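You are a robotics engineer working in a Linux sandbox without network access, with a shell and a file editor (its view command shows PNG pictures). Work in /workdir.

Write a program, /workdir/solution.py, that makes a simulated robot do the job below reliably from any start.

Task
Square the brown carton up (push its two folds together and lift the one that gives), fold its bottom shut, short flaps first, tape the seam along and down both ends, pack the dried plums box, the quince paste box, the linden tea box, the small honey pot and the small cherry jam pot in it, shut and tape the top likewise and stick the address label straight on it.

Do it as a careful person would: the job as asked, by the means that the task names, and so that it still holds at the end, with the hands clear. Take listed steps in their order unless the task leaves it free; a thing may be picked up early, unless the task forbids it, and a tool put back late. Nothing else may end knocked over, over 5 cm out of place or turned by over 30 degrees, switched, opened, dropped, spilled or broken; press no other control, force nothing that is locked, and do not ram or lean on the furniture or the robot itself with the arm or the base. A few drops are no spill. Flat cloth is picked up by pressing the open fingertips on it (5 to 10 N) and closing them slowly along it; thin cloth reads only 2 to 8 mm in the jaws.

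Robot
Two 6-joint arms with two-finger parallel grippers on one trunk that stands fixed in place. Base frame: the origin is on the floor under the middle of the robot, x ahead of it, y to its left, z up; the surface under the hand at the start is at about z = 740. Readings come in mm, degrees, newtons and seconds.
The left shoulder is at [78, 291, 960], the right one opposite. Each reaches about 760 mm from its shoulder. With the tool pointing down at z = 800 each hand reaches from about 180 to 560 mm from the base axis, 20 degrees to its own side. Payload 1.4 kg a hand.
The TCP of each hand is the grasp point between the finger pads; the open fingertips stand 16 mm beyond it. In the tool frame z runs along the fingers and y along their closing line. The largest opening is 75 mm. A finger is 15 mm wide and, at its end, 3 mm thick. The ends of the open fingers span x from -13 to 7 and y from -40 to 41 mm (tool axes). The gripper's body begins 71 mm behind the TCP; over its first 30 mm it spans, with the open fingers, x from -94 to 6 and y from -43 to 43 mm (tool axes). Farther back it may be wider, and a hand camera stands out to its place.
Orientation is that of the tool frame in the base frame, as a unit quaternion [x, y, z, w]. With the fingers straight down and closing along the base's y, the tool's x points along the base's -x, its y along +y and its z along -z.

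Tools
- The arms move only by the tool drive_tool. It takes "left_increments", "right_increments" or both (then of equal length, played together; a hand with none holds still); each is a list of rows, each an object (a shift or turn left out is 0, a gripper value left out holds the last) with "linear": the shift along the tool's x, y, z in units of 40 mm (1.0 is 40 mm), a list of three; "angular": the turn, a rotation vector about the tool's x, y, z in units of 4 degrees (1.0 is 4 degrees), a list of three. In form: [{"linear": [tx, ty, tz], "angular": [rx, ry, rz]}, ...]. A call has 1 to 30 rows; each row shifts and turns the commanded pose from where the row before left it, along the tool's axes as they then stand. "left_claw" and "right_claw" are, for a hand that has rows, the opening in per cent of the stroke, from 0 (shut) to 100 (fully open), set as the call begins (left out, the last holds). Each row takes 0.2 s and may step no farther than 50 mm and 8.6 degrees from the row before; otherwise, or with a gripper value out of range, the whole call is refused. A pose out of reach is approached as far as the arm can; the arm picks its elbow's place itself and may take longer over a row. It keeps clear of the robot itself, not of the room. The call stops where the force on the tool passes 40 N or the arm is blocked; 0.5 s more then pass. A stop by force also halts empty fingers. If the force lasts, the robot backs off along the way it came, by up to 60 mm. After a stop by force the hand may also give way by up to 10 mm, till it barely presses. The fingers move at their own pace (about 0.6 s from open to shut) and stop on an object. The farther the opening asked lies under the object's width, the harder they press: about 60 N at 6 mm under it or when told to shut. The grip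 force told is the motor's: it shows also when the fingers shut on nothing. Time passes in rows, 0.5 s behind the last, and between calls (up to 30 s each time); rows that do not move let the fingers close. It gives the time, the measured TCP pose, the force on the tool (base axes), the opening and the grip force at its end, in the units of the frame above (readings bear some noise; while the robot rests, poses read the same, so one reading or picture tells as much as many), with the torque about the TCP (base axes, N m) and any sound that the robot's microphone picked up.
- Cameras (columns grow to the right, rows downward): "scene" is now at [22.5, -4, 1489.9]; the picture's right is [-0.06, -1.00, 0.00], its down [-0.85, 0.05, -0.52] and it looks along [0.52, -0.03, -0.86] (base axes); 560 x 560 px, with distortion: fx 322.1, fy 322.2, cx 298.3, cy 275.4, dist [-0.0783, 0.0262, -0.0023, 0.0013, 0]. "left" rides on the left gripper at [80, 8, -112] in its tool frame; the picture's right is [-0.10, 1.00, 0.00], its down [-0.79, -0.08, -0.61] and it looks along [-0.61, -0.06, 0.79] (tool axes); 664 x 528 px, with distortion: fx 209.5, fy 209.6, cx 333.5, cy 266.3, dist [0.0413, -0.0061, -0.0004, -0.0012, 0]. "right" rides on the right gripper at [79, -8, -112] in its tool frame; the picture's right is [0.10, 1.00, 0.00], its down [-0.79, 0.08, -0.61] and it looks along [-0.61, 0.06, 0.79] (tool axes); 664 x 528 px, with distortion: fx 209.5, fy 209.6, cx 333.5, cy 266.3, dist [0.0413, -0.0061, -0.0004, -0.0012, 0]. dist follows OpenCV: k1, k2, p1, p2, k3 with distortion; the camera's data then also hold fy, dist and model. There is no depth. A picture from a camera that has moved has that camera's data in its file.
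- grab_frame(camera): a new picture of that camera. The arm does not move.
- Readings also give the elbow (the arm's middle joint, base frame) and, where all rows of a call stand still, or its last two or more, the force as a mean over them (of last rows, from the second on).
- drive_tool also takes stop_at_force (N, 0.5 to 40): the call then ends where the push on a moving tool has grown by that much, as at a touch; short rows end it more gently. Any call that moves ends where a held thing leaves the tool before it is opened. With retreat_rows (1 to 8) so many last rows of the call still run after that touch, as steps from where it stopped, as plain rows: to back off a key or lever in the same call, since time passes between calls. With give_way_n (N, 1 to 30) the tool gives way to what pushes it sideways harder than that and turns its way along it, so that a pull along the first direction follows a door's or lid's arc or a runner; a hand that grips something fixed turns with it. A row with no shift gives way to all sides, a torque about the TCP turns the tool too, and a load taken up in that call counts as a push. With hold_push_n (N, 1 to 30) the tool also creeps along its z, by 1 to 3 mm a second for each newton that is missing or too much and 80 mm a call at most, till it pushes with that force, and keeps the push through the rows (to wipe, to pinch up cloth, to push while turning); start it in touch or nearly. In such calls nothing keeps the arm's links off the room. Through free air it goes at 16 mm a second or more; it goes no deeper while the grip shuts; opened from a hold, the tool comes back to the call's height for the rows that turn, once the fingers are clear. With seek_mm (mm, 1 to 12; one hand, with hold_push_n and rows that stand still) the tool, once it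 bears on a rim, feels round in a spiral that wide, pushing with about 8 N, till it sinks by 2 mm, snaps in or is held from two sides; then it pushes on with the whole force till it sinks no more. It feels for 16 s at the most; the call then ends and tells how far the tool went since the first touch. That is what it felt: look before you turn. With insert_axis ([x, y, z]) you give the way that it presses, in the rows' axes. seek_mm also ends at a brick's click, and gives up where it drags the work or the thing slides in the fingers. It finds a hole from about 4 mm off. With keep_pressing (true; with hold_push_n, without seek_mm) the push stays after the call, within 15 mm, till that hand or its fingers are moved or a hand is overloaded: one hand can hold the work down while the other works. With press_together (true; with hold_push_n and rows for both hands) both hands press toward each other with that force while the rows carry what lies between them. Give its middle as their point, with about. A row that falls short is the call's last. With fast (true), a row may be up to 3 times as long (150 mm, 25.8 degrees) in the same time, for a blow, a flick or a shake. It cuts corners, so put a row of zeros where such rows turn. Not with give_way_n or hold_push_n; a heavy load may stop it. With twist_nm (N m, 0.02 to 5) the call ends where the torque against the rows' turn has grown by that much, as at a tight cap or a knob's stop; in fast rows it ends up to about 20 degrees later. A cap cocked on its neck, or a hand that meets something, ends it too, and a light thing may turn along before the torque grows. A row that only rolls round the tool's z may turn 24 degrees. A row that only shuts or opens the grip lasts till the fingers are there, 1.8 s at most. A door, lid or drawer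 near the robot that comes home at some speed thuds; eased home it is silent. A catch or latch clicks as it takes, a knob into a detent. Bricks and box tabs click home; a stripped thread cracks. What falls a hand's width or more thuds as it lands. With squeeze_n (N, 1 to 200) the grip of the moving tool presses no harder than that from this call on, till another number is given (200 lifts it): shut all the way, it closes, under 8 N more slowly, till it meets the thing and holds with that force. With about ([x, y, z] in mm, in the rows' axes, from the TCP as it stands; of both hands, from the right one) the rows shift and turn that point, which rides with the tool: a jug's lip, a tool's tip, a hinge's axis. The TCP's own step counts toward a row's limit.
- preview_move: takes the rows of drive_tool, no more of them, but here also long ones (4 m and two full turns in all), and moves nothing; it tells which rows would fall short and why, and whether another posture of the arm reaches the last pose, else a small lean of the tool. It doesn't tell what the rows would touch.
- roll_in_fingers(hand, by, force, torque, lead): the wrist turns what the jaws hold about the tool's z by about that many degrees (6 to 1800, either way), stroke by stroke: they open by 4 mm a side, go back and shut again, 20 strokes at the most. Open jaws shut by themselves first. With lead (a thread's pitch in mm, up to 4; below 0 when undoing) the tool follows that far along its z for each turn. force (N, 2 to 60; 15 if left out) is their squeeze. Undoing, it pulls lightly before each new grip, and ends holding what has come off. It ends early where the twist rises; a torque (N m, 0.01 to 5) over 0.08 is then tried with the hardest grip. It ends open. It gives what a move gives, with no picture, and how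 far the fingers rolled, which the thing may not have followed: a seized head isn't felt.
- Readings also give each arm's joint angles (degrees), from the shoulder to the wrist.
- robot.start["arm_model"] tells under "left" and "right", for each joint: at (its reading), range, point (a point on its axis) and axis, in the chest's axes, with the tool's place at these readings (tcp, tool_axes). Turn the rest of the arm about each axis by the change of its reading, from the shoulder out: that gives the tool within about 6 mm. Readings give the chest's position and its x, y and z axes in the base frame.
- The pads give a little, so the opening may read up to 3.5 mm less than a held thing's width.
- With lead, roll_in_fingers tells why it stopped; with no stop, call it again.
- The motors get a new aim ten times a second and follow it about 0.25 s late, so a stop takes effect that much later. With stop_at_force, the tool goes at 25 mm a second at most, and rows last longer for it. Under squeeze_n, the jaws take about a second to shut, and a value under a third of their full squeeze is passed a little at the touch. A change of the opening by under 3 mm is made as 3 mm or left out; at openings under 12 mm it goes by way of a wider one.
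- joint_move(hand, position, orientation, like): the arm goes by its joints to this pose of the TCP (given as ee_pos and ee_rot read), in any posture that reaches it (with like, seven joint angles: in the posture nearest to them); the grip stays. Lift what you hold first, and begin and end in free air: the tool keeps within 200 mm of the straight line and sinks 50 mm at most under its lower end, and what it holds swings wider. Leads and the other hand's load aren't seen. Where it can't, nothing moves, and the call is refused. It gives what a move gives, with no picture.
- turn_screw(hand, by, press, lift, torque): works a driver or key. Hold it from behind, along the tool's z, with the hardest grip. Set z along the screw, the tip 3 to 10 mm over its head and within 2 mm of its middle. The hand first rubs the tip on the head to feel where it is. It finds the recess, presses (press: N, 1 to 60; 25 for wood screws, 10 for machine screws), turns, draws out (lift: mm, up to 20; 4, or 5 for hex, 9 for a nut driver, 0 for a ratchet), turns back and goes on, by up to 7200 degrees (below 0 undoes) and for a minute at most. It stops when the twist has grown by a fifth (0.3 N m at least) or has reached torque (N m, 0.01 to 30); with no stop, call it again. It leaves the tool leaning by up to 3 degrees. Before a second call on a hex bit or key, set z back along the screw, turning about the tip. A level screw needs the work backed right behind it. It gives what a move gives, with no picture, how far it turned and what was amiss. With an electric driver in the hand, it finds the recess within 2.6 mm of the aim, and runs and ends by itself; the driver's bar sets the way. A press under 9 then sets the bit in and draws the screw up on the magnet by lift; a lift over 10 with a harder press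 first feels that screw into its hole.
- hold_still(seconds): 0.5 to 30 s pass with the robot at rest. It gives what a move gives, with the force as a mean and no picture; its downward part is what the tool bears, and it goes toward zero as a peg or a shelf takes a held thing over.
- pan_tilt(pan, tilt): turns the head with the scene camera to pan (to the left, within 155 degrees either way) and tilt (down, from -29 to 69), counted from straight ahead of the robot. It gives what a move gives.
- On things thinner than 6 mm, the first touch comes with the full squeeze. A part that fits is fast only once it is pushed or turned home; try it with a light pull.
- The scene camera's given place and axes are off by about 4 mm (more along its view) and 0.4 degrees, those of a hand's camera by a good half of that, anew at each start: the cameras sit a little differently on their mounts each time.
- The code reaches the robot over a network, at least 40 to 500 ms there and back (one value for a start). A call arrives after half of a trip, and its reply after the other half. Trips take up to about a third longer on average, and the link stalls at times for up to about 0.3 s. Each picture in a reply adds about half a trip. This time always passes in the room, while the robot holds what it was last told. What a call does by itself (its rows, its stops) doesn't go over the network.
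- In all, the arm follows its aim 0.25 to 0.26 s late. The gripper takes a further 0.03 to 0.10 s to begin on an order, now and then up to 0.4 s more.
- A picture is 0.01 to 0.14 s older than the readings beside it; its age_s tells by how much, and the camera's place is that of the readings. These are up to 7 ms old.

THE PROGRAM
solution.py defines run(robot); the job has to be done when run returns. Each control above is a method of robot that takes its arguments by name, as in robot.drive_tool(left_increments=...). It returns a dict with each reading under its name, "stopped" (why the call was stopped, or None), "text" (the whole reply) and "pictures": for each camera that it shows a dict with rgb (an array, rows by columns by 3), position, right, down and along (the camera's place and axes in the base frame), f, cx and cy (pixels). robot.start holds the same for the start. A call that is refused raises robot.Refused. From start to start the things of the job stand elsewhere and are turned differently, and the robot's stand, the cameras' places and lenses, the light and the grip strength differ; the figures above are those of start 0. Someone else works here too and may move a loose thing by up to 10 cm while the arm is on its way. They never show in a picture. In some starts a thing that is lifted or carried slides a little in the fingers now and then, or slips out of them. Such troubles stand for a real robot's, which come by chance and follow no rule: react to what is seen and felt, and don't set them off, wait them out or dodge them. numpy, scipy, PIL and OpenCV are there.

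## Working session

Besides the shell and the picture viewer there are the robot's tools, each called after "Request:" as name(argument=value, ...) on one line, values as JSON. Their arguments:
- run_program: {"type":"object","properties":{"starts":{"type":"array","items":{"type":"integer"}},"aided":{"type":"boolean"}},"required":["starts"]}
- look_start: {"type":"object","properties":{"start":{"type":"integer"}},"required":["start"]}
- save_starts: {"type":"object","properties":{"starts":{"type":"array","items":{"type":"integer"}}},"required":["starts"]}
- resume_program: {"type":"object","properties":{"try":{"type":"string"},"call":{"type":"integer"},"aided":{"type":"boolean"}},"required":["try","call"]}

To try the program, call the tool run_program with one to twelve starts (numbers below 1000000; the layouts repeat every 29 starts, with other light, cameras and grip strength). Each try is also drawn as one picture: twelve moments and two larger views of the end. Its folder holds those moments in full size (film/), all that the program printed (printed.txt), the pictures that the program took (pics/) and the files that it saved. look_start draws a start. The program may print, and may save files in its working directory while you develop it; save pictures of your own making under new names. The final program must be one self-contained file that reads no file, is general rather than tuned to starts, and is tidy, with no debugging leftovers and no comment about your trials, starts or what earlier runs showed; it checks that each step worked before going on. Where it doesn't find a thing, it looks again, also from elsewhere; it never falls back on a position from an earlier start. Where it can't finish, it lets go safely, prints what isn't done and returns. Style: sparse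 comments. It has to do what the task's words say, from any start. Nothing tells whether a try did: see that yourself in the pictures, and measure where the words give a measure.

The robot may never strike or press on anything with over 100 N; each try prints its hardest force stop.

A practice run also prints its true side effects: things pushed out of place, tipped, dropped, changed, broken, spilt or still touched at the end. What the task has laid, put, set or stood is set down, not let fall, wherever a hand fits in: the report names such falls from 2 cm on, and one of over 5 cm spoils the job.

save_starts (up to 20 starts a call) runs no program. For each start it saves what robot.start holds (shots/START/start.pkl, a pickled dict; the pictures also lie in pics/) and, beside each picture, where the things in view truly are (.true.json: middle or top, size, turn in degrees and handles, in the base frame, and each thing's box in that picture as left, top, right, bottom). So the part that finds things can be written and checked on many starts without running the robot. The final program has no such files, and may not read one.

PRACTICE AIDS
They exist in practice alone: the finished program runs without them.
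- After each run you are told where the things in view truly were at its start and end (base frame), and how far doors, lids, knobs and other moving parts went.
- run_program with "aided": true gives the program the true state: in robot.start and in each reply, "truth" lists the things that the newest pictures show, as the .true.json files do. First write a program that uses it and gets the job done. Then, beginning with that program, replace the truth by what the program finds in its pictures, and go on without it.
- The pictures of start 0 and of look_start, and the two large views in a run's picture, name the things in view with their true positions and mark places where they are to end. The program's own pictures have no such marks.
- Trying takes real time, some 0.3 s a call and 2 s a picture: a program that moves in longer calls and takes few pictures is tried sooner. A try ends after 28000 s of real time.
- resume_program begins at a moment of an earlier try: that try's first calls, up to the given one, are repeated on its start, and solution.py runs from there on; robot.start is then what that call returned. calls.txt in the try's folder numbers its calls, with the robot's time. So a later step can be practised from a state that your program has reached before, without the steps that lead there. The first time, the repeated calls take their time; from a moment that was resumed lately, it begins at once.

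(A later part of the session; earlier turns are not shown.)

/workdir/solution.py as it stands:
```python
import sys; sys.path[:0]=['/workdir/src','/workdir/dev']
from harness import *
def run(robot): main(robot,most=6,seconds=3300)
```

```bash
cd /workdir; cat src/j_job.py
```

```text
from i_taping import *


# ---------------------------------------------------------------- the job

# in the carton: the fingertips' x and y, what the thing rests on, the hand's lean to the side, how far the thing reaches past the tips
SLOTS = {'dried plums box': (-28, -36, 0, -20, 22), 'linden tea box': (-28, 24, 0, 5, 20), 'honey pot': (30, -33, 0, -20, 0),
         'cherry jam pot': (30, 24, 0, 5, 0), 'quince paste box': (-26, 20, 43, 2, -20)}
PACKING_LEAN, PACKING_DEPTH, FLOOR = 12, 14, 7 - OUTSIDE[2]
LABEL_HALF, LABEL_FREE = 57, 97
DABS = xyz([12, 0, -11, -22, -33, -43, -50, -50, -50, 22, 32, 42, 50, 50, 50], [0, 24, -24, 0, 24, -24, -26, 0, 26, -24, 24, 0, 26, 0, -26], 0)


def packing_grasps(thing):
    grasp = tip_at([-SLOTS[thing.name][4], 0, thing.size[2] - PACKING_DEPTH], turn(Y, -PACKING_LEAN) @ DOWN)
    return frame(axes=turn(Z, np.arange(0, 360, 15 if thing.round else 180))) @ grasp


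def lowering(box, thing, lean, sway, share):
    """The tool on its way from above the flaps (share 0) down to the thing's slot (1)."""
    x, y, bed, side, _ = SLOTS[thing.name]
    below = thing.size[2] - PACKING_DEPTH
    bottom = FLOOR + bed + 1 + below * np.cos(np.radians(side)) + thing.size[1] / 2 * np.sin(np.radians(abs(side)))
    top, entry = HALF[2] + FLAP + below + 24, max(40, bottom + 25)
    place = [np.interp(share, [0, .6, .85, 1], values) for values in ([x * .6, x, x, x], [y * .3, y * .7, y, y], [top, entry, bottom + 18, bottom])]
    late = np.minimum(share / .6, 1)
    return box @ tip_at(xyz(*place), turn(X, sway + (side - sway) * late) @ turn(Z, 180 * (x < 0)) @ turn(Y, (lean - PACKING_LEAN) * late - lean) @ DOWN)


def laying(site, height, out=0):
    """The label's frame at the fingertips. Its far end meets the carton first and stays there while the hand comes down."""
    reach = np.sqrt(LABEL_FREE ** 2 - np.minimum(height, 66) ** 2) if not out else LABEL_FREE + out
    return site @ frame(xyz(LABEL_HALF - reach, 0, height), turn(Y, 32))


class Job(Taper):
    def __init__(self, robot):
        super().__init__(robot)
        self.packed, self.label_pinch, self.label_site, self.dabbed = set(), None, None, False

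    def reserve_gun_park(self):
        gun, movable = self.gun, [thing.name for thing in self.goods if thing.round] + ['carton']
        gun.set_aside = self.gun_site([self.choose_grasp(gun, *grasps(gun)), TAPING_GRASP], movable)
        self.reserved = moved(gun.set_aside, [(pose, half + 18) for pose, half in gun.body])
        return True

    def set_aside(self, thing, only_if_free=False):
        """Moves one of the goods out of the way, or nearer, if need be."""
        self.see(thing)
        arm, here = self.arm_for(thing), spot(thing.pose)
        side, lane = SIGN[arm.side], LANE[arm.side]
        if thing.set_aside is not None and np.linalg.norm(gap(thing.set_aside, thing.pose)[:2]) < 25:
            return True
        clear = self.gauge(thing.body, list(self.blocks), 99, self.reserved)(here)[0] > 0
        if clear and side * here[1] > lane - 20 and self.plan_taking(thing, thing.pose, packing_grasps(thing))[0] > 7:
            return True
        if self.plan_taking(thing, thing.pose, *grasps(thing))[0] < (7 if only_if_free else 5) and (only_if_free or self.coax(thing)):
            return only_if_free
        grasp = self.choose_grasp(thing, *grasps(thing))
        places = ways(range(200, 640, 15), np.arange(200, 660, 15) * side, range(0, 360, 30)).T
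        cost = np.clip(lane + 30 - side * places[:, 1], 0, None) * 2 + np.linalg.norm(places[:, :2] - here[:2], axis=1) * .1
        cost += np.clip(np.linalg.norm(places[:, :2] - arm.points[0, :2], axis=1) - 440, 0, None)
        thing.set_aside = self.free_site(thing, places, cost, [grasp, packing_grasps(thing)])
        self.take_up(thing, grasp)
        self.put_down(arm, thing.set_aside)

    def move_gun(self, home=False):
        goal = self.gun.origins[0] if home else self.gun.set_aside
        self.see(self.gun)
        if (np.abs(gap(self.gun.pose, goal)[[0, 1, 5]]) < [20, 20, 10]).all():
            self.reserved = []
            return True
        self.carry_gun(goal)

    def plan_packing(self, box, thing):
        lean, sway = ways((12, 20, 28, 36), (0, -10, -20, -30))
        stages = [(lowering(box, thing, lean, sway, share), panels(box, self.angles)) for share in (0, .2, .4, .6, 1)]
        room, way = self.pick(self.arm_for(thing), stages, lean * .1 + np.abs(sway - SLOTS[thing.name][3]) * .1, width=thing.size[1] + 4)
        return room + 3, lean[way], sway[way]

    def pack(self, thing):
        self.see_box()
        if thing.name in self.packed:
            if self.find(self.look(), thing) is None:
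                return True
            self.packed.remove(thing.name)
        arm = self.arm_for(thing)
        lean, sway = self.ready(lambda box: self.plan_packing(box, thing), [390, 0, 90])
        self.see(thing)
        grips = packing_grasps(thing)
        if self.plan_taking(thing, thing.pose, grips)[0] < 2:
            thing.set_aside = None
            return self.set_aside(thing) and False
        self.take_up(thing, self.choose_grasp(thing, grips))
        path = lowering(self.box, thing, lean, sway, np.linspace(0, 1, 21))
        self.come(arm, path[0])
        self.check_held(arm)
        self.push((arm, path[:18]))
        self.settle(arm, times=2)
        self.push((arm, path[18:]))
        self.packed.add(thing.name)
        self.grip(arm, arm.width + 9, squeeze_n=200)
        arm.hold(None)
        self.slide(arm, back(path[-1], 18), *path[12::-2])

    def plan_dabs(self, box, site, poses=()):
        """The right hand presses the label's middle while the left is at these poses, then the rest."""
        (axes, cost), left = pressing((0, 12, 24, 36)), [self.balls_at(self.left, pose, width=10)[0] for pose in poses]
        stages = [(tip_at(apply(site, DABS[0] + Z * 30), axes), left[:1]), (tip_at(apply(site, DABS[0]), axes), left + solid(box))]
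        room, way = self.pick(self.right, stages + [(tip_at(point, axes), solid(box)) for point in apply(site, DABS[[6, 8, 12, 14]])], cost, press=7)
        return room, tip_at(apply(site, DABS), axes[way])

    def plan_label(self, box, pinch):
        """Along the seam, on the far flap if there is room."""
        sites = box @ frame(xyz(0, [-33, 33], OUTSIDE[2]), turn(Z, 180))
        poses = np.array([laying(sites, height, out) @ pinch for height, out in ((100, 0), (66, 0), (6, 0), (10, 30), (46, 60))])
        room, side = self.pick(self.left, [(pose, solid(box)) for pose in poses], np.array([0, 14]), excuse=20, width=10)
        spare, dabs = self.plan_dabs(box, sites[side], poses[2:, side]) if room >= 0 else (room, None)
        return min(room, spare, (ROOMY, 5)[side]), sites[side], dabs

    def take_label(self):
        """By the edge that overhangs the feeder, once the carton stands ready for it."""
        label, left = self.label, self.left
        self.see(label)
        dip, slant, flip = ways((25, 33, 41), (0, -15, 15, -30, 30), (0, 180))
        pinches = tip_at(np.zeros(3), turn(Z, slant) @ pointing(X, Z) @ turn(Z, flip))
        grips = frame(xyz(13 - LABEL_HALF - 7 * np.abs(np.sin(np.radians(slant))), 0, 75), turn(Y, dip)) @ pinches
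        lifting = frame([[-5, 0, 20], [-10, 0, 50], [-20, 0, 110]])
        stages = [(label.pose @ shift @ grips, moved(label.pose, label.body[:1])) for shift in (frame(-X * 35), np.eye(4), *lifting[1:])]
        room, way = self.pick(left, stages, (dip - 25) * .3 + np.abs(slant) * .15, [label.name], excuse=20, width=24)
        enough(room, 'take the label')
        self.reserved = moved(self.gun.origins[0], [(pose, half + 25) for pose, half in self.gun.body])
        self.ready(lambda box: self.plan_label(box, pinches[way]), [450, -60, 120], (150, 180, 48))
        self.see(label)
        pose = label.pose
        self.grip(left, 24)
        self.come(left, pose @ frame(-X * 35) @ grips[way])
        self.confirm(left, label)
        self.slide(left, pose @ frame(-X * 20) @ grips[way], pose @ grips[way], mm=5)
        self.settle(left)
        self.grip(left, 0)
        self.label_pinch = pinches[way]
        self.slide(left, *pose @ lifting @ grips[way], mm=4)

    def inspect_label(self, pinch):
        """The tool's pose on the label, which may have slid in the fingers."""
        def model(values):
            near = held @ stand(*values[:3], 0) @ frame(axes=turn(X, values[3]) @ turn(Y, values[4] * .5))
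            far = near @ frame(X * 50, turn(Y, values[4] * .8))
            return [block(part @ frame(X * 25), [50, 76, .4]) for part in (near, far)]

        held = self.left.pose @ inverse(pinch)
        outlooks = self.outlooks(self.right, apply(held, X * 50), 200, 320, (10, 10, 0))
        if not len(outlooks):
            return pinch
        eyes = apply(inverse(held), (self.right.forward(outlooks) @ self.right.lens)[:, :3, 3]) - X * 50
        self.travel(self.right, outlooks[(eyes @ [.3, 0, 1] / np.linalg.norm(eyes, axis=1)).argmax()])
        view = self.look('right')
        fits = [fit([view], model, [0, 0, yaw, 0, 12], [6, 6, 8, 2, 4], 'white', (16, 10, 6, 4, 3), step=4) for yaw in (0, 12, -12)]
        values, share = max(fits, key=lambda found: found[1])
        if share < .3:
            self.label_pinch = None
            raise Trouble('the label is not in the hand')
        return inverse(stand(*values[:3], 0)) @ pinch if share > .6 and (np.abs(values[:3]) > [6, 5, 2]).any() else pinch

    def lay_label(self):
        """Leaves the right hand on the label's middle, and gives its poses for the rest."""
        left, right = self.left, self.right
        if self.label_pinch is None:
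            self.take_label()
        room, site, dabs = self.plan_label(self.box, self.label_pinch)
        enough(room, 'lay the label')
        left.load = np.array([[x, 0, 70, 32.] for x in (-16, 14)])
        self.come(left, laying(site, 100) @ self.label_pinch)
        pinch = self.inspect_label(self.label_pinch)
        left.hold(None)
        self.slide(left, *laying(site, np.arange(100, 65, -6)) @ pinch)
        self.settle(left)
        self.label_site, left.asked = inverse(self.box) @ site, 10
        self.push((left, laying(site, np.arange(62, 5, -4)) @ pinch))
        self.touch_label(dabs[0])
        self.lean_on(right, 0, 8)
        self.grip(left, 10)
        self.slide(left, laying(site, 10, 30) @ pinch, mm=3)
        self.slide(left, laying(site, 46, 60) @ pinch)
        self.park(left)
        self.lean_on(right, 8, 0)
        return dabs[1:]

    def touch_label(self, pose):
        self.grip(self.right, 0)
        self.come(self.right, lifted(pose, 30))
        self.slide(self.right, pose, mm=4)

    def find_label(self):
        site = self.box @ self.label_site
        values, share = fit([self.look()], lambda v: [block(site @ stand(*v, 0), [114, 76, .4])], np.zeros(3), [12, 12, 8], 'white', (10, 6, 4, 3, 2), step=4)
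        if share < .5 or abs(values[2]) > 5:
            raise Trouble('the label does not lie straight on the carton')
        return site @ stand(*values, 0)

    def stick_label(self):
        self.see_box()
        if self.label_site is None:
            dabs = self.lay_label()
        else:
            site = self.find_label()
            if self.dabbed:
                return True
            _, dabs = self.plan_dabs(self.box, site)
            self.touch_label(dabs[0])
        for dab in dabs:
            way = route([self.right.goal, lifted(self.right.goal, 16), lifted(dab, 16)], 8) + list(lifted(dab, [12, 8, 4, 0, 0, 0, 0, 0, 0]))
            self.push((self.right, way, np.outer(np.r_[np.zeros(len(way) - 5), 4, 7, 7, 3, 0], -Z)), rest=0)
        self.dabbed = True
        self.slide(self.right, lifted(dabs[-1], 35))

    def empty(self, arm, elsewhere):
        thing = arm.thing
        if thing:
            self.check_held(arm)
            places = ways(range(200, 640, 15), np.arange(100, 660, 15) * SIGN[arm.side], range(0, 360, 30)).T
            self.put_down(arm, self.free_site(thing, places, np.abs(np.abs(places[:, 1]) - 400), [arm.grasp]) if elsewhere else thing.origins[-1])
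        elif np.abs(arm.aim - PARKED).max() > 3:
            self.release(arm, min(75, arm.width + 25) if arm.width > arm.asked + 1.2 else arm.asked, 50)

    def let_go(self):
        """Puts down what is held and gets both hands clear."""
        arms, mishaps = sorted(self.arms.values(), key=lambda arm: arm.thing is not None), (Trouble, self.robot.Refused)
        for arm in arms:
            arm.bias = np.zeros(6)
        with suppress(*mishaps):
            self.drive({arm: [arm.aim] for arm in arms}, {arm: [np.zeros(6)] for arm in arms})
        for arm in arms:
            for elsewhere in False, True, True:
                with suppress(*mishaps):
                    self.empty(arm, elsewhere)
                    break
            with suppress(*mishaps):
                self.park(arm)

    def attempt(self, step, *details):
        """Each step first looks whether it is done, so it is repeated till it says so."""
        reason, self.setbacks = 'it does not come out right', 0
        for _ in range(11):
            try:
                if step(*details):
                    return
            except (Trouble, self.robot.Refused) as trouble:
                reason, self.setbacks = trouble, self.setbacks + 1
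                self.let_go()
                if self.left.thing or self.right.thing:
                    break
        raise Trouble(reason)

    def steps(self):
        def closing(end):
            yield 'fold the short flaps of the ' + end, self.fold_short
            yield 'fold a long flap of the ' + end, self.fold_long, (0, 1), [470, -115, 98]
            yield 'fold the other long flap of the ' + end, self.fold_long, (0, -1), [490, -135, 132]
            yield 'tape the ' + end, self.tape_up, [490, -135, 132]

        yield 'find the things', self.survey
        yield 'find a place for the tape gun', self.reserve_gun_park
        for only_if_free, thing in itertools.product((True, False), sorted(self.goods, key=lambda thing: thing.pose[0, 3])):
            yield 'move the %s out of the way' % thing.name, self.set_aside, thing, only_if_free
        yield 'move the tape gun out of the way', self.move_gun
        yield 'square the carton up', self.square_up
        yield 'stand the carton up', self.stand_up
        yield from closing('bottom')
        yield 'turn the carton over', self.turn_over
        for thing in self.goods:
            yield 'pack the ' + thing.name, self.pack, thing
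        yield from closing('top')
        yield 'stick the label on', self.stick_label
        yield 'put the tape gun back', self.move_gun, True


def run(robot):
    job = Job(robot)
    for name, *step in job.steps():
        try:
            job.attempt(*step)
        except Trouble as trouble:
            print('Not done: %s, and what follows (%s).' % (name, trouble))
            return
    print('Done.')
```

```bash
cd /workdir; cat src/e_eyes.py
```

```text
from d_view import *


# ---------------------------------------------------------------- the things

def drum(x, y, radius, low, high):
    return [block(frame([x, y, (low + high) / 2], turn(Z, yaw)), [1.96 * radius, .53 * radius, high - low]) for yaw in range(0, 180, 30)]


class Thing:
    """Something that stands on the table. It is known by marks, blocks of one colour, and maybe by spots of another colour.
    From close by, other blocks and their colour may serve better."""

    def __init__(self, name, tint, marks, body, yaws, second=None, close=None, weight=.8, middle=(0, 0, 20)):
        self.name, self.tint, self.marks, self.body, self.yaws, self.second = name, tint, marks, body, yaws, second
        self.size, self.weight, self.middle, self.round = body[0][1] * 2, weight, np.array(middle, float), len(yaws) == 1
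        self.sign, self.close = second[0] if tint == 'any' else tint, close or (tint, marks)
        self.pose, self.doubted, self.set_aside, self.origins = None, None, None, []


def packet(name, tint, length, width, height):
    body = [cuboid([-length / 2, -width / 2, 0], [length / 2, width / 2, height])]
    ring = [[x * (length / 2 - 1), y * (width / 2 - 1), height / 2] for x, y in itertools.product(np.linspace(-1, 1, 5), repeat=2) if max(abs(x), abs(y)) == 1]
    return Thing(name, 'any', body, body, range(0, 180, 10), (tint, ring), (tint, body))


def pot(name, lid):
    ring = level(np.arange(0, 360, 20)) * 24 + Z * 40
    return Thing(name, 'white', drum(0, 0, 19, 42.5, 43.5), [cuboid([-25, -25, 0], [25, 25, 43])], [0], (lid, ring), (lid, drum(0, 0, 25.5, 33, 43)))


def all_things():
    """The goods come in the order of packing."""
    around = range(0, 360, 8)
    return (Thing('tape gun', 'red', [cuboid([-88, -10, 14.5], [40, 9, 43.5]), *drum(100, 26, 36.5, 53, 54)],
                  [cuboid([-88, -12, 14], [50, 12, 44]), cuboid([50, -24, 0], [150, 76, 56]), cuboid([150, -45, 0], [219, 5, 58])], around,
                  weight=4.5, middle=(76, 14, 34)),
            Thing('address label', 'white', [cuboid([-57, -38, 74.8], [57, 38, 75.2])],
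                  [cuboid([-40, -60, 0], [86, 60, 75]), cuboid([-57, -38, 70], [0, 38, 75])], around,
                  ('slate', grid([45, 65, 75], [-50, -44, 44, 50], 73).reshape(-1, 3))),
            packet('dried plums box', 'purple', 85, 52, 36), packet('linden tea box', 'green', 75, 50, 40),
            pot('honey pot', 'yellow'), pot('cherry jam pot', 'red'), packet('quince paste box', 'yellow', 75, 48, 28))


LEAFLET = [block(frame(axes=turn(Y, 28)) @ frame([1, 0, 149]), [2, 420, 298])]
LOOK_UP = unit([0, -.37, 1])      # the middle of what the fingers leave clear of a hand camera's picture
ATTITUDES = np.concatenate([turn(level(way), lean) @ DOWN @ turn(Z, np.arange(0, 360, 15))
                            for lean in range(0, 85, 12) for way in np.arange(0, 360, 360 / max(1, round(lean / 2.6)))])
PARKED = np.array([-60., -10, 85, 78, 90, 0])


# ---------------------------------------------------------------- looking

def diverse(postures, start, count):
    """Some of the postures that differ most, in an order that is short to go through."""
    scaled, picked = postures / [20, 20, 25, 25, 20, 50], []
    for _ in range(min(count, len(postures))):
        picked.append(np.linalg.norm(scaled[:, None] - scaled[picked], axis=-1).min(1).argmax() if picked else
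                      np.abs(scaled - scaled.mean(0)).sum(1).argmin())
    while picked:
        start = postures[picked.pop(np.abs(postures[picked] - start).max(1).argmin())]
        yield start


class Eyes(Mover):
    def __init__(self, robot):
        super().__init__(robot)
        self.greens, self.head, self.head_error, self.table, self.leaflet = {}, None, np.zeros(6), None, None
        self.scene, self.drawings = (None, None), []
        self.gun, self.label, *self.goods = all_things()
        self.base, self.opening, self.box, self.sealed = None, 2, None, False
        self.angles, self.seen = dict.fromkeys(FLAPS, 0.), dict.fromkeys(FLAPS, 0.)

    def look(self, camera='scene'):
        if camera != 'scene':
            self.wait(.5)
        elif self.scene[0] is self.reply:
            return self.scene[1]
        picture = self.robot.grab_frame(camera=camera)['pictures'][camera]
        balls = [arm.balls(arm.q)[0] for arm in self.arms.values() if arm.side != camera]
        if camera == 'scene':
            pose = nudge(camera_pose(picture), self.head_error)
        else:
            arm = self.arms[camera]
            pose, hand = arm.pose @ arm.lens, np.vstack([hand_balls(arm.width), arm.load])
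            hand = hand[np.linalg.norm(hand[:, :3] - arm.lens[:3, 3], axis=1) > 70]
            balls.append(np.c_[apply(arm.pose, hand[:, :3]), hand[:, 3]])
        view = View(picture, pose, np.vstack(balls), self.greens.get(camera))
        self.greens[camera] = view.green
        for points in self.drawings if camera == 'scene' else ():
            view.fill(view.clear, points, 0)
        if camera == 'scene':
            self.scene = self.reply, view
        return view

    def seek(self, name, finder, hands=True):
        """Hands pictures to the finder until it finds something: with the head turned this way and that, then from the hands."""
        for pan, tilt in (0, 56), (14, 52), (-14, 60):
            if (pan, tilt) != self.head:
                self.take(self.robot.pan_tilt(pan=pan, tilt=tilt))
                self.head = pan, tilt
            found = finder(self.look())
            if found is not None:
                return found
        for y in (400, -400, 150, -150) if hands else ():
            arm = self.left if y > 0 else self.right
            for q in diverse(self.outlooks(arm, [self.table[0][0, 3] - 120, y, TABLE], 330, 450), arm.aim, 2):
                self.travel(arm, q)
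                found = finder(self.look(arm.side))
                if found is not None:
                    return found
        raise Trouble('%s is not in view' % name)

    def park(self, *arms):
        for arm in arms or sorted(self.arms.values(), key=lambda arm: -arm.goal[2, 3]):
            if np.abs(arm.aim - PARKED).max() > 3:
                self.travel(arm, PARKED, pace=8)

    def outlooks(self, arm, target, near=260, far=400, scatter=(30, 50, 0)):
        """Joint angles from which the hand's camera has a clear look at a place."""
        axes = ATTITUDES[ATTITUDES[:, 2, 2] < -.5]
        axes = axes[self.dice.integers(len(axes), size=3000)]
        sight = axes @ arm.lens[:3, :3] @ LOOK_UP
        eyes = target + self.dice.normal(size=(3000, 3)) * scatter - sight * self.dice.uniform(near, far, (3000, 1))
        q, reach = arm.joints(tip_at(eyes, axes, arm.lens[:3, 3]))
        q = q[(reach > 8) & (sight[:, 2] < -.65)][:500]
        return q[self.room(arm, q, 35) > 0] if len(q) else q

    def find_flat(self, view):
        found = []
        for _, middle, _ in patches(view, 'card', 50000, TABLE + 8, self.tabletop(view)):
            _, *guess = search(view, FLAT_FOOT, 'card', middle, 100, 12.5, range(0, 180, 4))
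            for yaw in 0, 180:
                values, share = fit([view], lambda v: moved(stand(*v), FLAT), np.add(guess, [0, 0, yaw]), [30, 30, 10], 'card', (8, 5, 3, 2))
                slots = apply(stand(*values), grid([-110, -95, -80, -65, 65, 80, 95, 110], 35 + np.arange(-9, 10), 12))
                light = np.nanmean(view.at(view.colour, slots)[..., 2], 0)
                found.append((share + np.median(light) - light[5:-5].min(), stand(*values)))
        score, pose = max(found, key=lambda f: f[0], default=(0, None))
        return pose if score > .6 else None

    def tabletop(self, view, margin=0):
        return view.cover([(self.table[0], self.table[1] + [margin, margin, 0])])

    def find_table(self, view):
        spots = grid(np.arange(100, 1200, 5), np.arange(-900, 900, 5), TABLE)
        top = (view.at(view.tint('table') * view.clear, spots, 0) > .5).astype(np.uint8)
        top = cv2.morphologyEx(top, cv2.MORPH_OPEN, np.ones((13, 13)))
        parts = ndimage.label(top)[0]
        points = spots[(np.bincount(parts.ravel())[parts] > 1500) & (top > 0)][:, :2]
        if len(points) < 8000:
            return None
        middle, size, yaw = cv2.minAreaRect(points.astype(np.float32))
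        size = size if abs(wrap(yaw, 180)) < 45 else size[::-1]
        self.table = block(stand(*middle, wrap(yaw, 90)), [*size, 1])
        self.blocks['table'] = [block(self.table[0] @ frame(-Z * 50), [*size, 100])]
        return True

    def find_leaflet(self, view):
        lower = [(LEAFLET[0][0] @ frame([0, 0, -99]), np.array([1, 210, 50]))]
        middle = apply(self.table[0], [80, 0, 0])[:2]
        _, *guess = max(search(view, lower, 'paper', middle + [0, y], 140, 14, range(-24, 25, 4), 'table') for y in (-140, 140))
        values, share = fit([view], lambda v: moved(stand(*v), LEAFLET), guess, [10, 10, 3], 'paper', (4, 3, 2))
        if share < .25:
            return None
        self.leaflet = stand(*values)
        self.blocks['leaflet'] = moved(self.leaflet, [(LEAFLET[0][0] @ frame([30, 0, 0]), LEAFLET[0][1] + [30, 0, 0])])
        return True

    def find_drawings(self, view):
        """The leaflet's brown drawings would be taken for card."""
        spots = apply(self.leaflet @ LEAFLET[0][0], grid(0, np.arange(-220, 221, 3), np.arange(-140, 160, 3)))
        parts, count = ndimage.label(ndimage.binary_dilation(view.at(view.tint('card'), spots, 0) > .3, iterations=2))
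        self.drawings = [spots[parts == i + 1] for i in range(count)]

    def match(self, view, thing, middle, spread):
        """How well the thing matches the view at the best pose near a place, and that pose."""
        def second(pose):
            return view.at(view.tint(thing.second[0]), apply(pose, thing.second[1]), 0).mean() if thing.second else 1

        score, *guess = search(view, thing.marks, thing.tint, middle, spread, max(3, spread / 5), thing.yaws)
        values, share = fit([view], lambda v: moved(stand(*v), thing.marks), guess, [6, 6, 6], thing.tint, (4, 3, 2), step=5)
        pose = max((stand(*values) @ frame(axes=turn(Z, yaw)) for yaw in (0, 180)), key=second)
        score = search(view, thing.marks, thing.tint, pose[:2, 3], 0, 1, [spot(pose)[2]])[0]
        return (score + share) / 2 * min(1, second(pose) * 4), pose

    def find(self, view, thing):
        """The thing's pose, near its last place or anywhere on the table."""
        if thing.pose is not None:
            score, pose = self.match(view, thing, thing.pose[:2, 3], 15)
            if score > .55:
                return pose
        taken = [b for name, blocks in self.blocks.items() if name not in (thing.name, 'table', 'leaflet', 'things') for b in blocks]
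        region = self.tabletop(view, 20) * (1 - view.cover(moved(self.leaflet, LEAFLET)))
        area = thing.marks[0][1][:2].prod() * 4 * (3 if thing.round else 1)
        height = TABLE + thing.marks[0][0][2, 3] + thing.marks[0][1][2] / 2
        tries = [self.match(view, thing, middle, 90 if thing is self.gun else 20)
                 for size, middle, _ in patches(view, thing.sign, area * .3, height, region)[:9] if size < area * 5]
        tries = [(score, pose) for score, pose in tries if all(box_distance(np.r_[apply(pose, thing.middle), 0], *b) > 0 for b in taken)]
        score, pose = max(tries, key=lambda t: t[0], default=(0, None))
        return pose if score > .45 else None

    def place(self, thing, pose):
        thing.pose = pose
        self.blocks[thing.name] = [] if pose is None else moved(pose, thing.body)

    def see(self, *things):
        """Brings the places of things up to date, from one picture where it can."""
        self.park()
        view = self.look()
        for thing in things:
            pose = self.find(view, thing)
            self.place(thing, self.seek('the ' + thing.name, lambda other: self.find(other, thing)) if pose is None else pose)

    def confirm(self, arm, thing):
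        """A last look with the hand that is about to take the thing."""
        view, here, (tint, shape), turns = self.look(arm.side), spot(thing.pose), thing.close, .1 if thing.round else 6
        low = thing is self.gun and view.pose[2, 3] < TABLE + 120
        shape = shape[:1] if low else shape      # the gun's hub does not show from low down
        _, *guess = search(view, shape, tint, here[:2], 15, 3, here[2] + np.array([-turns, 0, turns]))
        values, share = fit([view], lambda v: moved(stand(*v), shape), [*guess, TABLE], [6, 6, turns, 2.5], tint, (10, 6, 4, 4), near=4 if low else 1.5, step=4)
        if share > (.35 if thing.round else .55):
            self.place(thing, stand(*values))
        elif thing.doubted is None or np.linalg.norm(thing.doubted - thing.pose[:2, 3]) > 10:
            thing.doubted = thing.pose[:2, 3]
            raise Trouble('the %s is not where it was' % thing.name)

    def locate(self, model, guesses, spread, tint='card'):
        """The values of a model of the carton, x, y and yaw first, that fit the picture best. The first guess is the likeliest."""
        def refine(view, values):
            for inner, reaches in (False, (12, 8, 5)), (True, (5, 3, 2)):
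                values, share = fit([view], model, values, spread, tint, reaches, inner=inner, worth=80)
            return misses(view, model(values), tint), share, values

        def finder(view):
            for middle, turns in [(guesses[0][:2], 42)] + [(patch[1], 91) for patch in patches(view, tint, 15000, TABLE + 40)[:1]]:
                fits = []
                for guess in np.array(guesses, float):
                    found = refine(view, guess)
                    if found[1] < .75:
                        shape = moved(inverse(stand(*guess[:3])), model(guess))
                        _, *place = search(view, shape, tint, np.array(middle), 132, 12, guess[2] + np.arange(-turns, turns + 1, 7))
                        found = max(found, refine(view, np.r_[place, guess[3:]]), key=lambda f: f[1])
                    if found[1] > .55:
                        fits.append((found[0] + 6 * bool(fits), found[2]))
                if fits:
                    return min(fits, key=lambda f: f[0])[1]

        self.park()
        return self.seek('the carton', finder, hands=False)

    def see_tube(self):
        """The lying carton: where its lower wall is, and how far it is open."""
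        guesses = [[*spot(self.base), angle] for angle in sorted({self.opening, 3, 25, 50, 90}, key=lambda a: abs(a - self.opening))]
        *place, self.opening = self.locate(lambda v: tube(stand(*v[:3]), v[3]), guesses, [20, 20, 8, 12])
        self.base = stand(*place)
        if self.opening < 8:
            self.base, self.opening = self.seek('the flat carton', self.find_flat) @ LOWER_WALL, 2
        self.blocks['carton'] = tube(self.base, self.opening)

    def see_box(self):
        """The standing carton and its flaps; one that was to be folded may have stayed as it was."""
        def model(values):
            box = stand(*values[:3], height)
            box[:3, 1] += box[:3, 0] * np.radians(values[3])
            if self.sealed:
                return solid(box)
            return panels(box, dict(zip(FLAPS, values[4:]))) + [block(box @ frame(-Z * 49), [226, 156, 6])] * int(height < ON_FLAPS)

        def likely(flap):
            meant, others = self.angles[flap], [self.seen[flap]] + [38] * int(flap in LONG_FLAPS and self.angles[flap] > 8)
            return [meant] + [angle for angle in others if abs(angle - meant) > 11 and not self.sealed]

        height, guesses = self.box[2, 3], itertools.product(*map(likely, FLAPS))
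        values = self.locate(model, [[*spot(self.box), 0, *angles] for angles in guesses], [20, 20, 8, 1.5, 10, 10, 10, 10])
        self.seen = dict(zip(FLAPS, values[4:]))
        self.note(stand(*values[:3], height), {flap: angle for flap, angle in self.seen.items() if abs(angle - self.angles[flap]) > 4})

    def tape_cover(self):
        """How much of the seam, and of the upper part of the nearer end, shows the tape's stronger colour."""
        view, across = self.look(), [-50, -40, 40, 50, -7, 7]
        end = np.sign(self.box[:3, 0] @ (view.pose - self.box)[:3, 3]) * OUTSIDE[0]
        spots = grid(np.linspace(-102, 102, 15), across, OUTSIDE[2])
        if apply(inverse(self.box), view.pose[:3, 3])[0] / end > 2:
            spots = np.vstack([spots, grid(end, across, OUTSIDE[2] - np.arange(12, 37, 8)).swapaxes(0, 1)])
        strength = view.at(view.colour, apply(self.box, spots)) @ [1, -1, 0]
        return np.mean(strength[:, 4:].min(1) > np.median(strength[:, :4]) + .2)

    def note(self, box, angles=()):
        self.box = box
        self.angles.update(angles)
        self.blocks['carton'] = solid(box, FLAP * np.cos(np.radians(np.clip(min(self.angles.values()), 0, 90))))

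    def calibrate(self, views, readings, flat):
        """Fits the arms' and cameras' errors to views of the flat carton: the scene camera's, then each hand's at its joint readings."""
        arms = list(self.arms.values())
        lenses, head = [arm.lens for arm in arms], views[0].pose

        def cameras(values):
            self.head_error, poses = values[3:9], [nudge(head, values[3:9])]
            for arm, lens, (offset, mount, base) in zip(arms, lenses, values[9:].reshape(2, 3, 6)):
                arm.offset, arm.lens = offset, lens @ nudge(np.eye(4), mount)
                place, astray = arm.nominal([[5, 20, 100, 60, 90, 5] + offset * k for k in (0, 1)])[:, :3, 3]
                arm.base = nudge(frame(place), base) @ frame(-astray)
                poses += list(arm.forward(readings[arm] + arm.slack(readings[arm])) @ arm.lens)
            return poses

        spread = np.r_[20, 20, 5, 4, 4, 5, .4, .4, .4, np.tile([.5, .8, .6, 3.5, 2, 4, 2.5, 2.5, 3, .25, .25, .25, 3, 3, 3, .25, .8, .3], 2)]
        values, share = fit(views, lambda v: moved(stand(*v[:3]), FLAT), np.r_[spot(flat), np.zeros(42)], spread, 'card',
                            (45, 30, 20, 12, 8, 5, 4, 3), cameras, worth=25, step=12)
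        cameras(values if share > .6 else values * 0)
        for arm in arms:
            arm.aim = arm.q
        return stand(*values[:3]) if share > .6 else None

    def survey(self):
        """Finds the table and calibrates on the flat carton."""
        self.blocks['things'] = [cuboid([150, -700, TABLE], [900, 700, TABLE + 80])]
        self.blocks['leaflet'] = [block(frame([560, 0, TABLE], turn(Y, 35)) @ frame([50, 0, 170]), [100, 900, 340])]
        self.park()
        self.seek('the table', lambda view: self.find_table(view) and self.find_leaflet(view), hands=False)
        for _ in range(3):
            flat, views, readings = self.seek('the flat carton', self.find_flat, hands=False), [], {}
            for arm in self.arms.values():
                for q in diverse(self.outlooks(arm, flat[:3, 3]), arm.aim, 9):
                    self.travel(arm, q, pace=8)
                    views.append(self.look(arm.side))
                    readings.setdefault(arm, []).append(arm.read_q)
                self.park(arm)
            views.insert(0, self.look())
            again = self.find_flat(views[0])
            if again is not None and np.abs(gap(flat, again)).max() < 5:
                flat = self.calibrate(views, {arm: np.array(q) for arm, q in readings.items()}, again)
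                if flat is not None:
                    self.find_drawings(views[0])
                    self.base = flat @ LOWER_WALL
                    self.blocks['carton'] = tube(self.base, self.opening)
                    self.see(self.gun, self.label, *sorted(self.goods, key=lambda thing: thing.round))
                    del self.blocks['things']
                    return True
        raise Trouble('the cameras do not agree on the flat carton')
```

```bash
cd /workdir; cat dev/harness.py dev/dry.py dev/mark.py; ls runs | tail -14
```

```text
"""sim harness: solution.py = `from harness import *` + `def run(robot): main(robot, until=...)`.
log.txt (log), marks.pkl (checkpoints: resume at the call named by 'MARK'), cases.pkl (perception cases), world.pkl"""
import warnings; warnings.simplefilter("ignore")
import sys,pickle,glob,traceback,time,os,copy; sys.path[:0]=['/workdir/src','/workdir/dev']
from spy import *
from j_job import *
from old import truth_box
from ds import thing_truth,thing_err
np.set_printoptions(precision=1,suppress=True,linewidth=190)
def append(name,x):
    with open(name,'ab') as f: pickle.dump(x,f)
def items(name):
    with open(name,'rb') as f:
        while True:
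            try: yield pickle.load(f)
            except EOFError: return
def describe(R): z=R[:3,2]; return '(lean %.0f to %.0f, x to %.0f/%.0f)'%(np.degrees(np.arccos(-z[2])),heading(z),heading(R[:3,0]),np.degrees(np.arcsin(R[2,0])))
def where(): return '<'.join('%s:%d'%(f.name,f.lineno) for f in traceback.extract_stack()[::-1] if '/src/' in f.filename and 'motion' not in f.filename)[:110]
def state(j): return pickle.dumps({k:v for k,v in vars(j).items() if k not in('robot','reply','scene','shots','now')})
TRACE=[]
class Dev(Job):
    shots=None; now={}
    def say(s,*a): log('%5d %5.0f'%(s.robot.n,s.robot.time),*a)
    def look(s,c='scene'):
        n=s.robot.n; v=super().look(c)
        if s.robot.n>n:
            g=s.robot.last; s.now={t['name']:t for t in g.get('truth') or []}
            s.shot=(c,pack_picture(g['pictures'][c]),{h:(a.read_q,a.read_pose,a.width) for h,a in s.arms.items()},s.now,s.robot.n)
        if s.shots is not None: s.shots.append(s.shot)
        return v
    def case(s,kind,call,*args):
        if s.shots is not None: return call()
        shot=vars(s).pop('shot',None); before=state(s); s.shot=shot; s.shots=[]
        try: return call()
        finally: append('cases.pkl',(kind,args,before,s.shots)); s.shots=None
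    def true_box(s,tag='',camera=None):
        if camera: s.look(camera)
        fl=' '.join('%s%s=%.0f'%(n.split()[2][0],n.split()[3][0],t['now']) for n,t in sorted(s.now.items()) if n.endswith(('flap','wall')) and 'now' in t)
        if s.box is not None and s.now.get('brown carton inside'):
            t=s.now['brown carton inside']; return s.say('   truth',tag,t['top'][:2],'%.0f'%(t['yaw']%180),fl)
        try: B,a,U,an=truth_box(s.now)
        except Exception: return s.say('   truth',tag,fl)
        if U is None: s.say('   truth',tag,'tube %.0f'%a,B[:3,3],'x',B[:3,0]*100,'z',B[:3,2]*100)
        else: s.say('   truth',tag,spot(U),'z %.1f skew %.0f'%(U[2,3],a-90),[an.get(f) for f in FLAPS])
    def see_box(s):
        want=spot(s.box),[round(s.angles[f]) for f in FLAPS]
        s.case('box',super().see_box); s.say('  box',spot(s.box),[round(s.angles[f]) for f in FLAPS],'expected',*want); s.true_box()
    def see_tube(s):
        want=spot(s.base); s.case('tube',super().see_tube); s.say('  tube',spot(s.base),'%.0f'%s.opening,'expected',want)
        w=s.now.get('brown carton')
        if w: s.say('   truth base',w['centre'],'%.1f'%wrap(w['yaw']+90,180),[t['now'] for n,t in s.now.items() if n.endswith('wall')])
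    def see(s,*things):
        s.case('see',lambda:Job.see(s,*things),[t.name for t in things])
        for t in things: s.say('  see',t.name,spot(t.pose),'err',thing_err(s.now,t))
    def confirm(s,arm,t):
        before=spot(t.pose); s.case('confirm',lambda:Job.confirm(s,arm,t),arm.side,t.name); s.say('  confirm',t.name,'moved',spot(t.pose)-before,'err',thing_err(s.now,t))
    def grip(s,arm,mm,**k):
        w=super().grip(arm,mm,**k)
        if mm==0 and w>.05: s.say('  grip',arm.side,w)
        return w
    verbose=False
    def drive(s,paths,leads=None,**k):
        try: return super().drive(paths,leads,**k)
        finally:
            w=where()
            for a in paths:
                e=gap(a.goal,a.pose); drift=np.linalg.norm(gap(a.sent,a.read_pose)[:3])
                if s.verbose in(True,'snap') or np.linalg.norm(e[:3])>14 and k.get('rest')!=0: s.say('     ',a.side[0],w[:48],a.pose[:3,3].round(),'err',e.round(),'lag %.0f'%drift)
            if s.verbose=='snap' and 'settle' not in [f.name for f in traceback.extract_stack()] and k.get('rest')!=0: s.snap()
    def snap(s,*cams):
        for c in cams or ['scene']: g=s.robot.grab_frame(camera=c); s.now={t['name']:t for t in g.get('truth') or []}
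        s.true_box('snap')
    def put_down(s,arm,pose): s.say('  put',arm.thing.name,spot(pose)); super().put_down(arm,pose)
    def carry(s,p): s.say('  carry',p[0],p[-1]); super().carry(p)
    def drag(s,h,p,*a,**k): r=super().drag(h,p,*a,**k); s.say('  drag',p[0],spot(r)); return r
    def inspect_gun(s):
        try: s.case('gun',super().inspect_gun)
        finally: s.say('  gun in hand',gap(np.eye(4),TAPING_GRASP@inverse(s.right.grasp)),'roller',apply(TAPING_GRASP@inverse(s.right.grasp),ROLLER)-ROLLER)
    def inspect_label(s,p):
        import j_job; F=j_job.fit; out=[]
        def spy(*a,**k): out.append(F(*a,**k)); return out[-1]
        j_job.fit=spy
        try: return s.case('label',lambda:Job.inspect_label(s,p),p)
        finally: j_job.fit=F; t=s.now.get('address label'); s.say('  label in hand',*max(out,key=lambda f:f[1],default=()),'truth',t and (t['centre'],t['yaw']),'held',spot(s.left.pose@inverse(p)))
    def find_label(s):
        t=s.now.get('address label'); s.say('  label truth in box',t and (apply(inverse(s.box),t['centre']),wrap(t['yaw']+90-spot(s.box)[2],180),t.get('tilt')),'planned',s.label_site[:2,3]); r=s.case('stuck',super().find_label); s.say('  label seen',spot(inverse(s.box)@r)); return r
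    def felt(s,box,*a): r=super().felt(box,*a); s.say('  felt',apply(inverse(box),r[:3,3])); return r
    trace=None
    def take(s,r):
        n=len(s.sounds); super().take(r)
        TRACE.append((s.robot.n,r['time'],where(),{h:(a.aim,a.lead,a.q,a.width,a.pose[:3,3],a.goal[:3,3],r[h+'_ft_force']) for h,a in s.arms.items()}))
        if s.trace is not None: s.trace.append('(%.0f,%.0f,%.0f)'%tuple(s.roller(s.box))+''.join(x[0].upper() for x in s.sounds[n:]))
        return r
    def roll(s,box,d,*a,**k):
        s.trace=[]
        try: super().roll(box,d,*a,**k)
        finally: s.say('    ',*s.trace); s.trace=None
    def tape_cover(s): 
        r=super().tape_cover(); v=s.look(); y=np.arange(-60,61,2); c=v.at(v.colour,apply(s.box,grid([-100,0,100],y,OUTSIDE[2])))@[1,-1,0]; w=np.clip(c-np.median(c[:,np.r_[:8,-8:0]])-.15,0,.2)
        if r: s.say('  cover %.2f'%r,'offset',w@y/w.sum(1))
        return r
    def lay_out(s): t=super().lay_out(); s.say('  squaring room, tilt',*s.plan_squaring(s.base)); return t
    def resume(s,plan,reason,r): s.say('  resume',reason[:50],where()); return super().resume(plan,reason,r)
    def bend_out(s,f): s.say('  bend out',f,round(s.seen[f],1)); super().bend_out(f)
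    def lay_tape(s,*a): r=super().lay_tape(*a); s.say('  tape',a[0],r,len(s.sounds),'snap' in s.sounds); return r
    def ready(s,plan,*a):
        r=super().ready(plan,*a); s.say('  ready room %.0f'%plan(s.box)[0]); return r
    def let_go(s):
        e=sys.exc_info()
        if e[1]: s.say('TROUBLE',repr(e[1])[:200],'<'.join('%s:%d'%(f.name,f.lineno) for f in traceback.extract_tb(e[2])[::-1] if '/src/' in f.filename)); s.troubles+=1
        s.snap('left','right','scene')
        if s.troubles>s.most: raise StopIteration
        super().let_go()
    def survey(s):
        r=s.case('survey',super().survey); s.say('offsets',s.left.offset,s.right.offset)
        st=copy.deepcopy({k:v for k,v in s.robot.start.items() if k!='truth'})
        for c in st['pictures'].values(): c.pop('rgb')
        pickle.dump((st,s.table,s.leaflet,s.base@inverse(LOWER_WALL),{t.name:t.pose for t in(s.gun,s.label,*s.goods)}),open('world.pkl','wb')); return r
def resumed(robot):
    r=robot.start; RUN=os.getcwd().split('_')[-1]+'/' if 'start' in os.getcwd() else ''
    for f in sorted(glob.glob('/workdir/runs/*/marks.pkl'))[::-1]:
        for t,pos,n,index,blob in items(f):
            if abs(t-r['time'])<.26 and np.allclose(pos,[*r['left_ee_pos'],*r['right_ee_pos']],atol=4) and (not RUN or RUN in f): log('resumed',f,n,t-r['time'],np.subtract(pos,[*r['left_ee_pos'],*r['right_ee_pos']])); return n,index+5*(index>6 and f<'/workdir/runs/095'),pickle.loads(blob)
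    raise RuntimeError('no mark %s %s %s'%(r['time'],r['left_ee_pos'],os.getcwd()))
def main(robot,until=None,most=3,cls=None,seconds=5000,after=None,verbose=False):
    t0=time.time(); spy=Spy(robot); cls=cls or Dev; first=0
    if robot.start['time']>0:
        spy.n,first,saved=resumed(robot); spy.start=pickle.load(open('/workdir/shots/12/start.pkl','rb')); j=cls(spy)
        for t,new in zip([saved['gun'],saved['label'],*saved['goods']],all_things()):
            vars(t).update({k:v for k,v in vars(new).items() if k not in vars(t) or k in('marks','body','second','tint','sign','close')})
        for h in SIDES: vars(saved['arms'][h]).update({k:v for k,v in vars(j.arms[h]).items() if k not in vars(saved['arms'][h])})
        vars(j).update(saved); j.take(robot.start)
        if saved.get('gun_home') is not None and not j.gun.origins: j.gun.origins=[saved['gun_home']]
    else: j=cls(spy)
    j.troubles,j.most,j.verbose=0,most,verbose; name=''
    def marked(index,name,step):
        def call(*a):
            if spy.time>seconds: raise StopIteration
            j.wait(.5); shot=vars(j).pop('shot',None); r=j.reply
            append('marks.pkl',(r['time'],[*r['left_ee_pos'],*r['right_ee_pos']],spy.n,index,state(j))); j.say('MARK',index,name)
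            return step(*a)
        return call
    gone=[t for t in j.goods if t.pose is None and first]
    for t in gone: t.pose=np.eye(4)
    try:
        for index,(name,step,*details) in enumerate(j.steps()):
            if index<first: continue
            while gone: gone.pop().pose=None
            if until and name.startswith(until): break
            j.attempt(marked(index,name,step),*details)
        else: name='ALL DONE'
        if after: after(j)
    except StopIteration: name='GAVE UP at '+name
    except Trouble as e: name='FAILED %s: %s'%(name,e)
    except Exception: log(traceback.format_exc()); name='CRASH in '+name
    pickle.dump(TRACE,open('trace.pkl','wb')); j.say('END',name); print('%s; troubles %d; sim %.0f s, real %.0f s'%(name,j.troubles,spy.time,time.time()-t0))
"""offline run of the whole job with perfect perception: python3 dev/dry.py LAYOUT... [-v] [-s FIRSTSTEP]"""
import sys,os,pickle,glob,time,traceback,copy; sys.path[:0]=['/workdir/src','/workdir/dev']
from j_job import *
from lay import layout
np.set_printoptions(precision=0,suppress=True,linewidth=200)
V='-v' in sys.argv; UNTIL=sys.argv[sys.argv.index('-u')+1] if '-u' in sys.argv else None
class Mock:
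    class Refused(Exception): pass
    def __init__(s,st): s.start=st; s.r=dict(st,stopped=None,text=''); s.rows=0; s.calls=0
    def drive_tool(s,**k): s.rows+=len(k.get('left_increments') or k['right_increments'])+4; s.calls+=1; return s.r
    def hold_still(s,**k): return s.r
    preview_move=joint_move=pan_tilt=hold_still
class Dry(Job):
    notes=None
    def say(s,*a): s.notes.append(' '.join(str(x) for x in a))
    def take(s,r):
        for a in s.arms.values(): a.read_q=a.aim-a.slack(a.aim); a.read_pose=a.nominal(a.read_q)
        return r
    def settle(s,*a,**k): pass
    def look(s,c='scene'): return None
    def find(s,v,t): return None
    def see(s,*t): s.park()
    def confirm(s,*a): pass
    def see_tube(s): s.park(); s.blocks['carton']=tube(s.base,s.opening)
    def see_box(s): s.park(); s.seen=dict(s.angles); s.note(s.box)
    def check_held(s,a,last=None): a.width=a.thing.size[1]
    def felt(s,box,*a): return box
    def inspect_gun(s): pass
    def tape_cover(s): return float(s.taped)
    def crease(s):
        n=s.robot.calls; super().crease()
        if n==s.robot.calls: s.say('! no crease')
    def inspect_label(s,p): return p
    def find_label(s): s.say('label',s.label_site[:2,3]); return s.box@s.label_site
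    def roll(s,*a,**k): super().roll(*a,**k); s.sounds.append('rip')
    def grip(s,a,mm,**k): a.width=2.6 if mm==0 and a.width in(PINCH_WIDTH,74) else mm; s.robot.rows+=8; return 2.6 if mm==0 else mm
    def survey(s): s.park(); return True
    def drive(s,paths,leads=None,**k):
        n=max(map(len,paths.values())); Q={a:np.array(padded(paths.get(a,[a.aim]),n)) for a in s.arms.values()}
        o=['%s self %.0f'%(a.side,d) for a in paths for d in[s.self_room(a,Q[a]+np.array(padded((leads or {}).get(a,[a.lead]),n))).min()] if d<-1]
        d=ball_distance(*[a.balls(q) for a,q in Q.items()]).min(); o+=['arms %.0f'%d]*int(d<22)
        for a in paths:
            b=a.balls(Q[a])
            o+=['%s %s %.0f'%(a.side,nm,d) for nm,bl in s.blocks.items() if bl and nm not in('carton','table') and nm not in s.skip for d in [min(box_distance(b,*x).min() for x in bl)] if d<1]
        if o: s.say('!',[f.name for f in traceback.extract_stack() if 'src' in f.filename and 'motion' not in f.filename][-1],*o)
        return super().drive(paths,leads,**k)
    skip=()
    def reach(s,arm,pose,o,mm=55,thing=None):
        s.skip=(thing.name,) if thing else ()
        return super().reach(arm,pose,o,mm,thing)
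    def put_down(s,arm,pose):
        s.skip=(arm.thing.name,); s.say('put',spot(pose)); super().put_down(arm,pose)
    def carry(s,p): s.say('carry',p[-1]); super().carry(p)
    def drag(s,h,p,*a,**k): s.skip=k.get('ignore',()); r=super().drag(h,p,*a,**k); s.say('drag',spot(r)); return r
    def ready(s,plan,*a):
        r=super().ready(plan,*a); s.say('r=%.0f'%plan(s.box)[0]); return r
    def let_go(s):
        e=sys.exc_info(); s.say('TROUBLE',e[1],[(f.name,f.lineno) for f in traceback.extract_tb(e[2])[1:]]); raise StopIteration
def world(n):
    """start, table, leaflet, flat, poses"""
    f='/workdir/dev/worlds/%d.pkl'%n
    return pickle.load(open(f,'rb'))
def make(n,seed=0):
    st,table,leaflet,flat,poses=world(n); j=Dry(Mock(st)); j.notes=[]
    for a in j.arms.values(): a.offset=np.array([0,-.3,1.3,-1.1,.5,5.]); a.reset()
    j.table,j.leaflet=table,leaflet; j.blocks['table']=[block(table[0]@frame(-Z*50),[*table[1][:2]*2,100])]
    j.blocks['leaflet']=moved(leaflet,[(LEAFLET[0][0]@frame([30,0,0]),LEAFLET[0][1]+[30,0,0])]); j.base=flat@LOWER_WALL; j.blocks['carton']=tube(j.base,2)
    for t in(j.gun,j.label,*j.goods): j.place(t,poses[t.name])
    return j
def go(n,until=None):
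    import faulthandler; faulthandler.dump_traceback_later(900,exit=True); j=make(n); t00=time.time(); out=[]
    for name,*step in j.steps():
        if until and name.startswith(until): return j
        if UNTIL and name.startswith(UNTIL): break
        j.notes=[]; t=time.time(); r=j.robot.rows; ok=True
        try: j.attempt(*step)
        except StopIteration: ok=False
        except Trouble as e: j.say('FAILED',e); ok=False
        bad=any(x[0] in'!TF' or (x[:2]=='r=' and float(x[2:])<5) for x in j.notes)
        if V or bad: out.append('  %-40s %4.0fs cpu %4.0fs  %s'%(name,(j.robot.rows-r)*.2,time.time()-t,'; '.join(dict.fromkeys(j.notes))))
        if not ok: break
    if out or V: print('%d: %s sim %.0fs cpu %.0fs calls %d'%(n,'ok' if ok else 'FAIL',j.robot.rows*.2,time.time()-t00,j.robot.calls),*out,sep='\n',flush=True); return j
if __name__=='__main__':
    L=[int(a) for a in sys.argv[1:] if a.isdigit()] or sorted(int(os.path.basename(f)[:-4]) for f in glob.glob('/workdir/dev/worlds/*.pkl'))
    if len(L)==1: go(L[0])
    else:
        from multiprocessing import Pool
        def one(n): go(n)
        with Pool(2) as p: p.map(one,L,1)
"""load(run_start, call) -> Dry job at that checkpoint"""
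import sys; sys.path[:0]=['/workdir/src','/workdir/dev']
from dry import *
from harness import items,unpack_picture
def revive(blob,cls=Dry):
    j=cls(Mock(pickle.load(open('/workdir/shots/12/start.pkl','rb')))); saved=pickle.loads(blob)
    for t,new in zip([saved['gun'],saved['label'],*saved['goods']],all_things()):
        vars(t).update({k:v for k,v in vars(new).items() if k not in vars(t) or k in('marks','body','second','tint','sign','close')})
    for h in SIDES: vars(saved['arms'][h]).update({k:v for k,v in vars(j.arms[h]).items() if k not in vars(saved['arms'][h])})
    vars(j).update(saved); j.notes=[]; return j
def load(run,call):
    return revive(next(m[4] for m in items('/workdir/runs/%s/marks.pkl'%run) if m[2]==call))
def describe(R): z=R[:3,2]; return '(lean %.0f to %.0f, x to %.0f/%.0f)'%(np.degrees(np.arccos(-z[2])),heading(z),heading(R[:3,0]),np.degrees(np.arcsin(R[2,0])))
097_start8
097_start9
098_start11
098_start12
098_start13
098_start19
098_start20
098_start21
098_start22
098_start35
098_start37
098_start4
098_start43
098_start9
```

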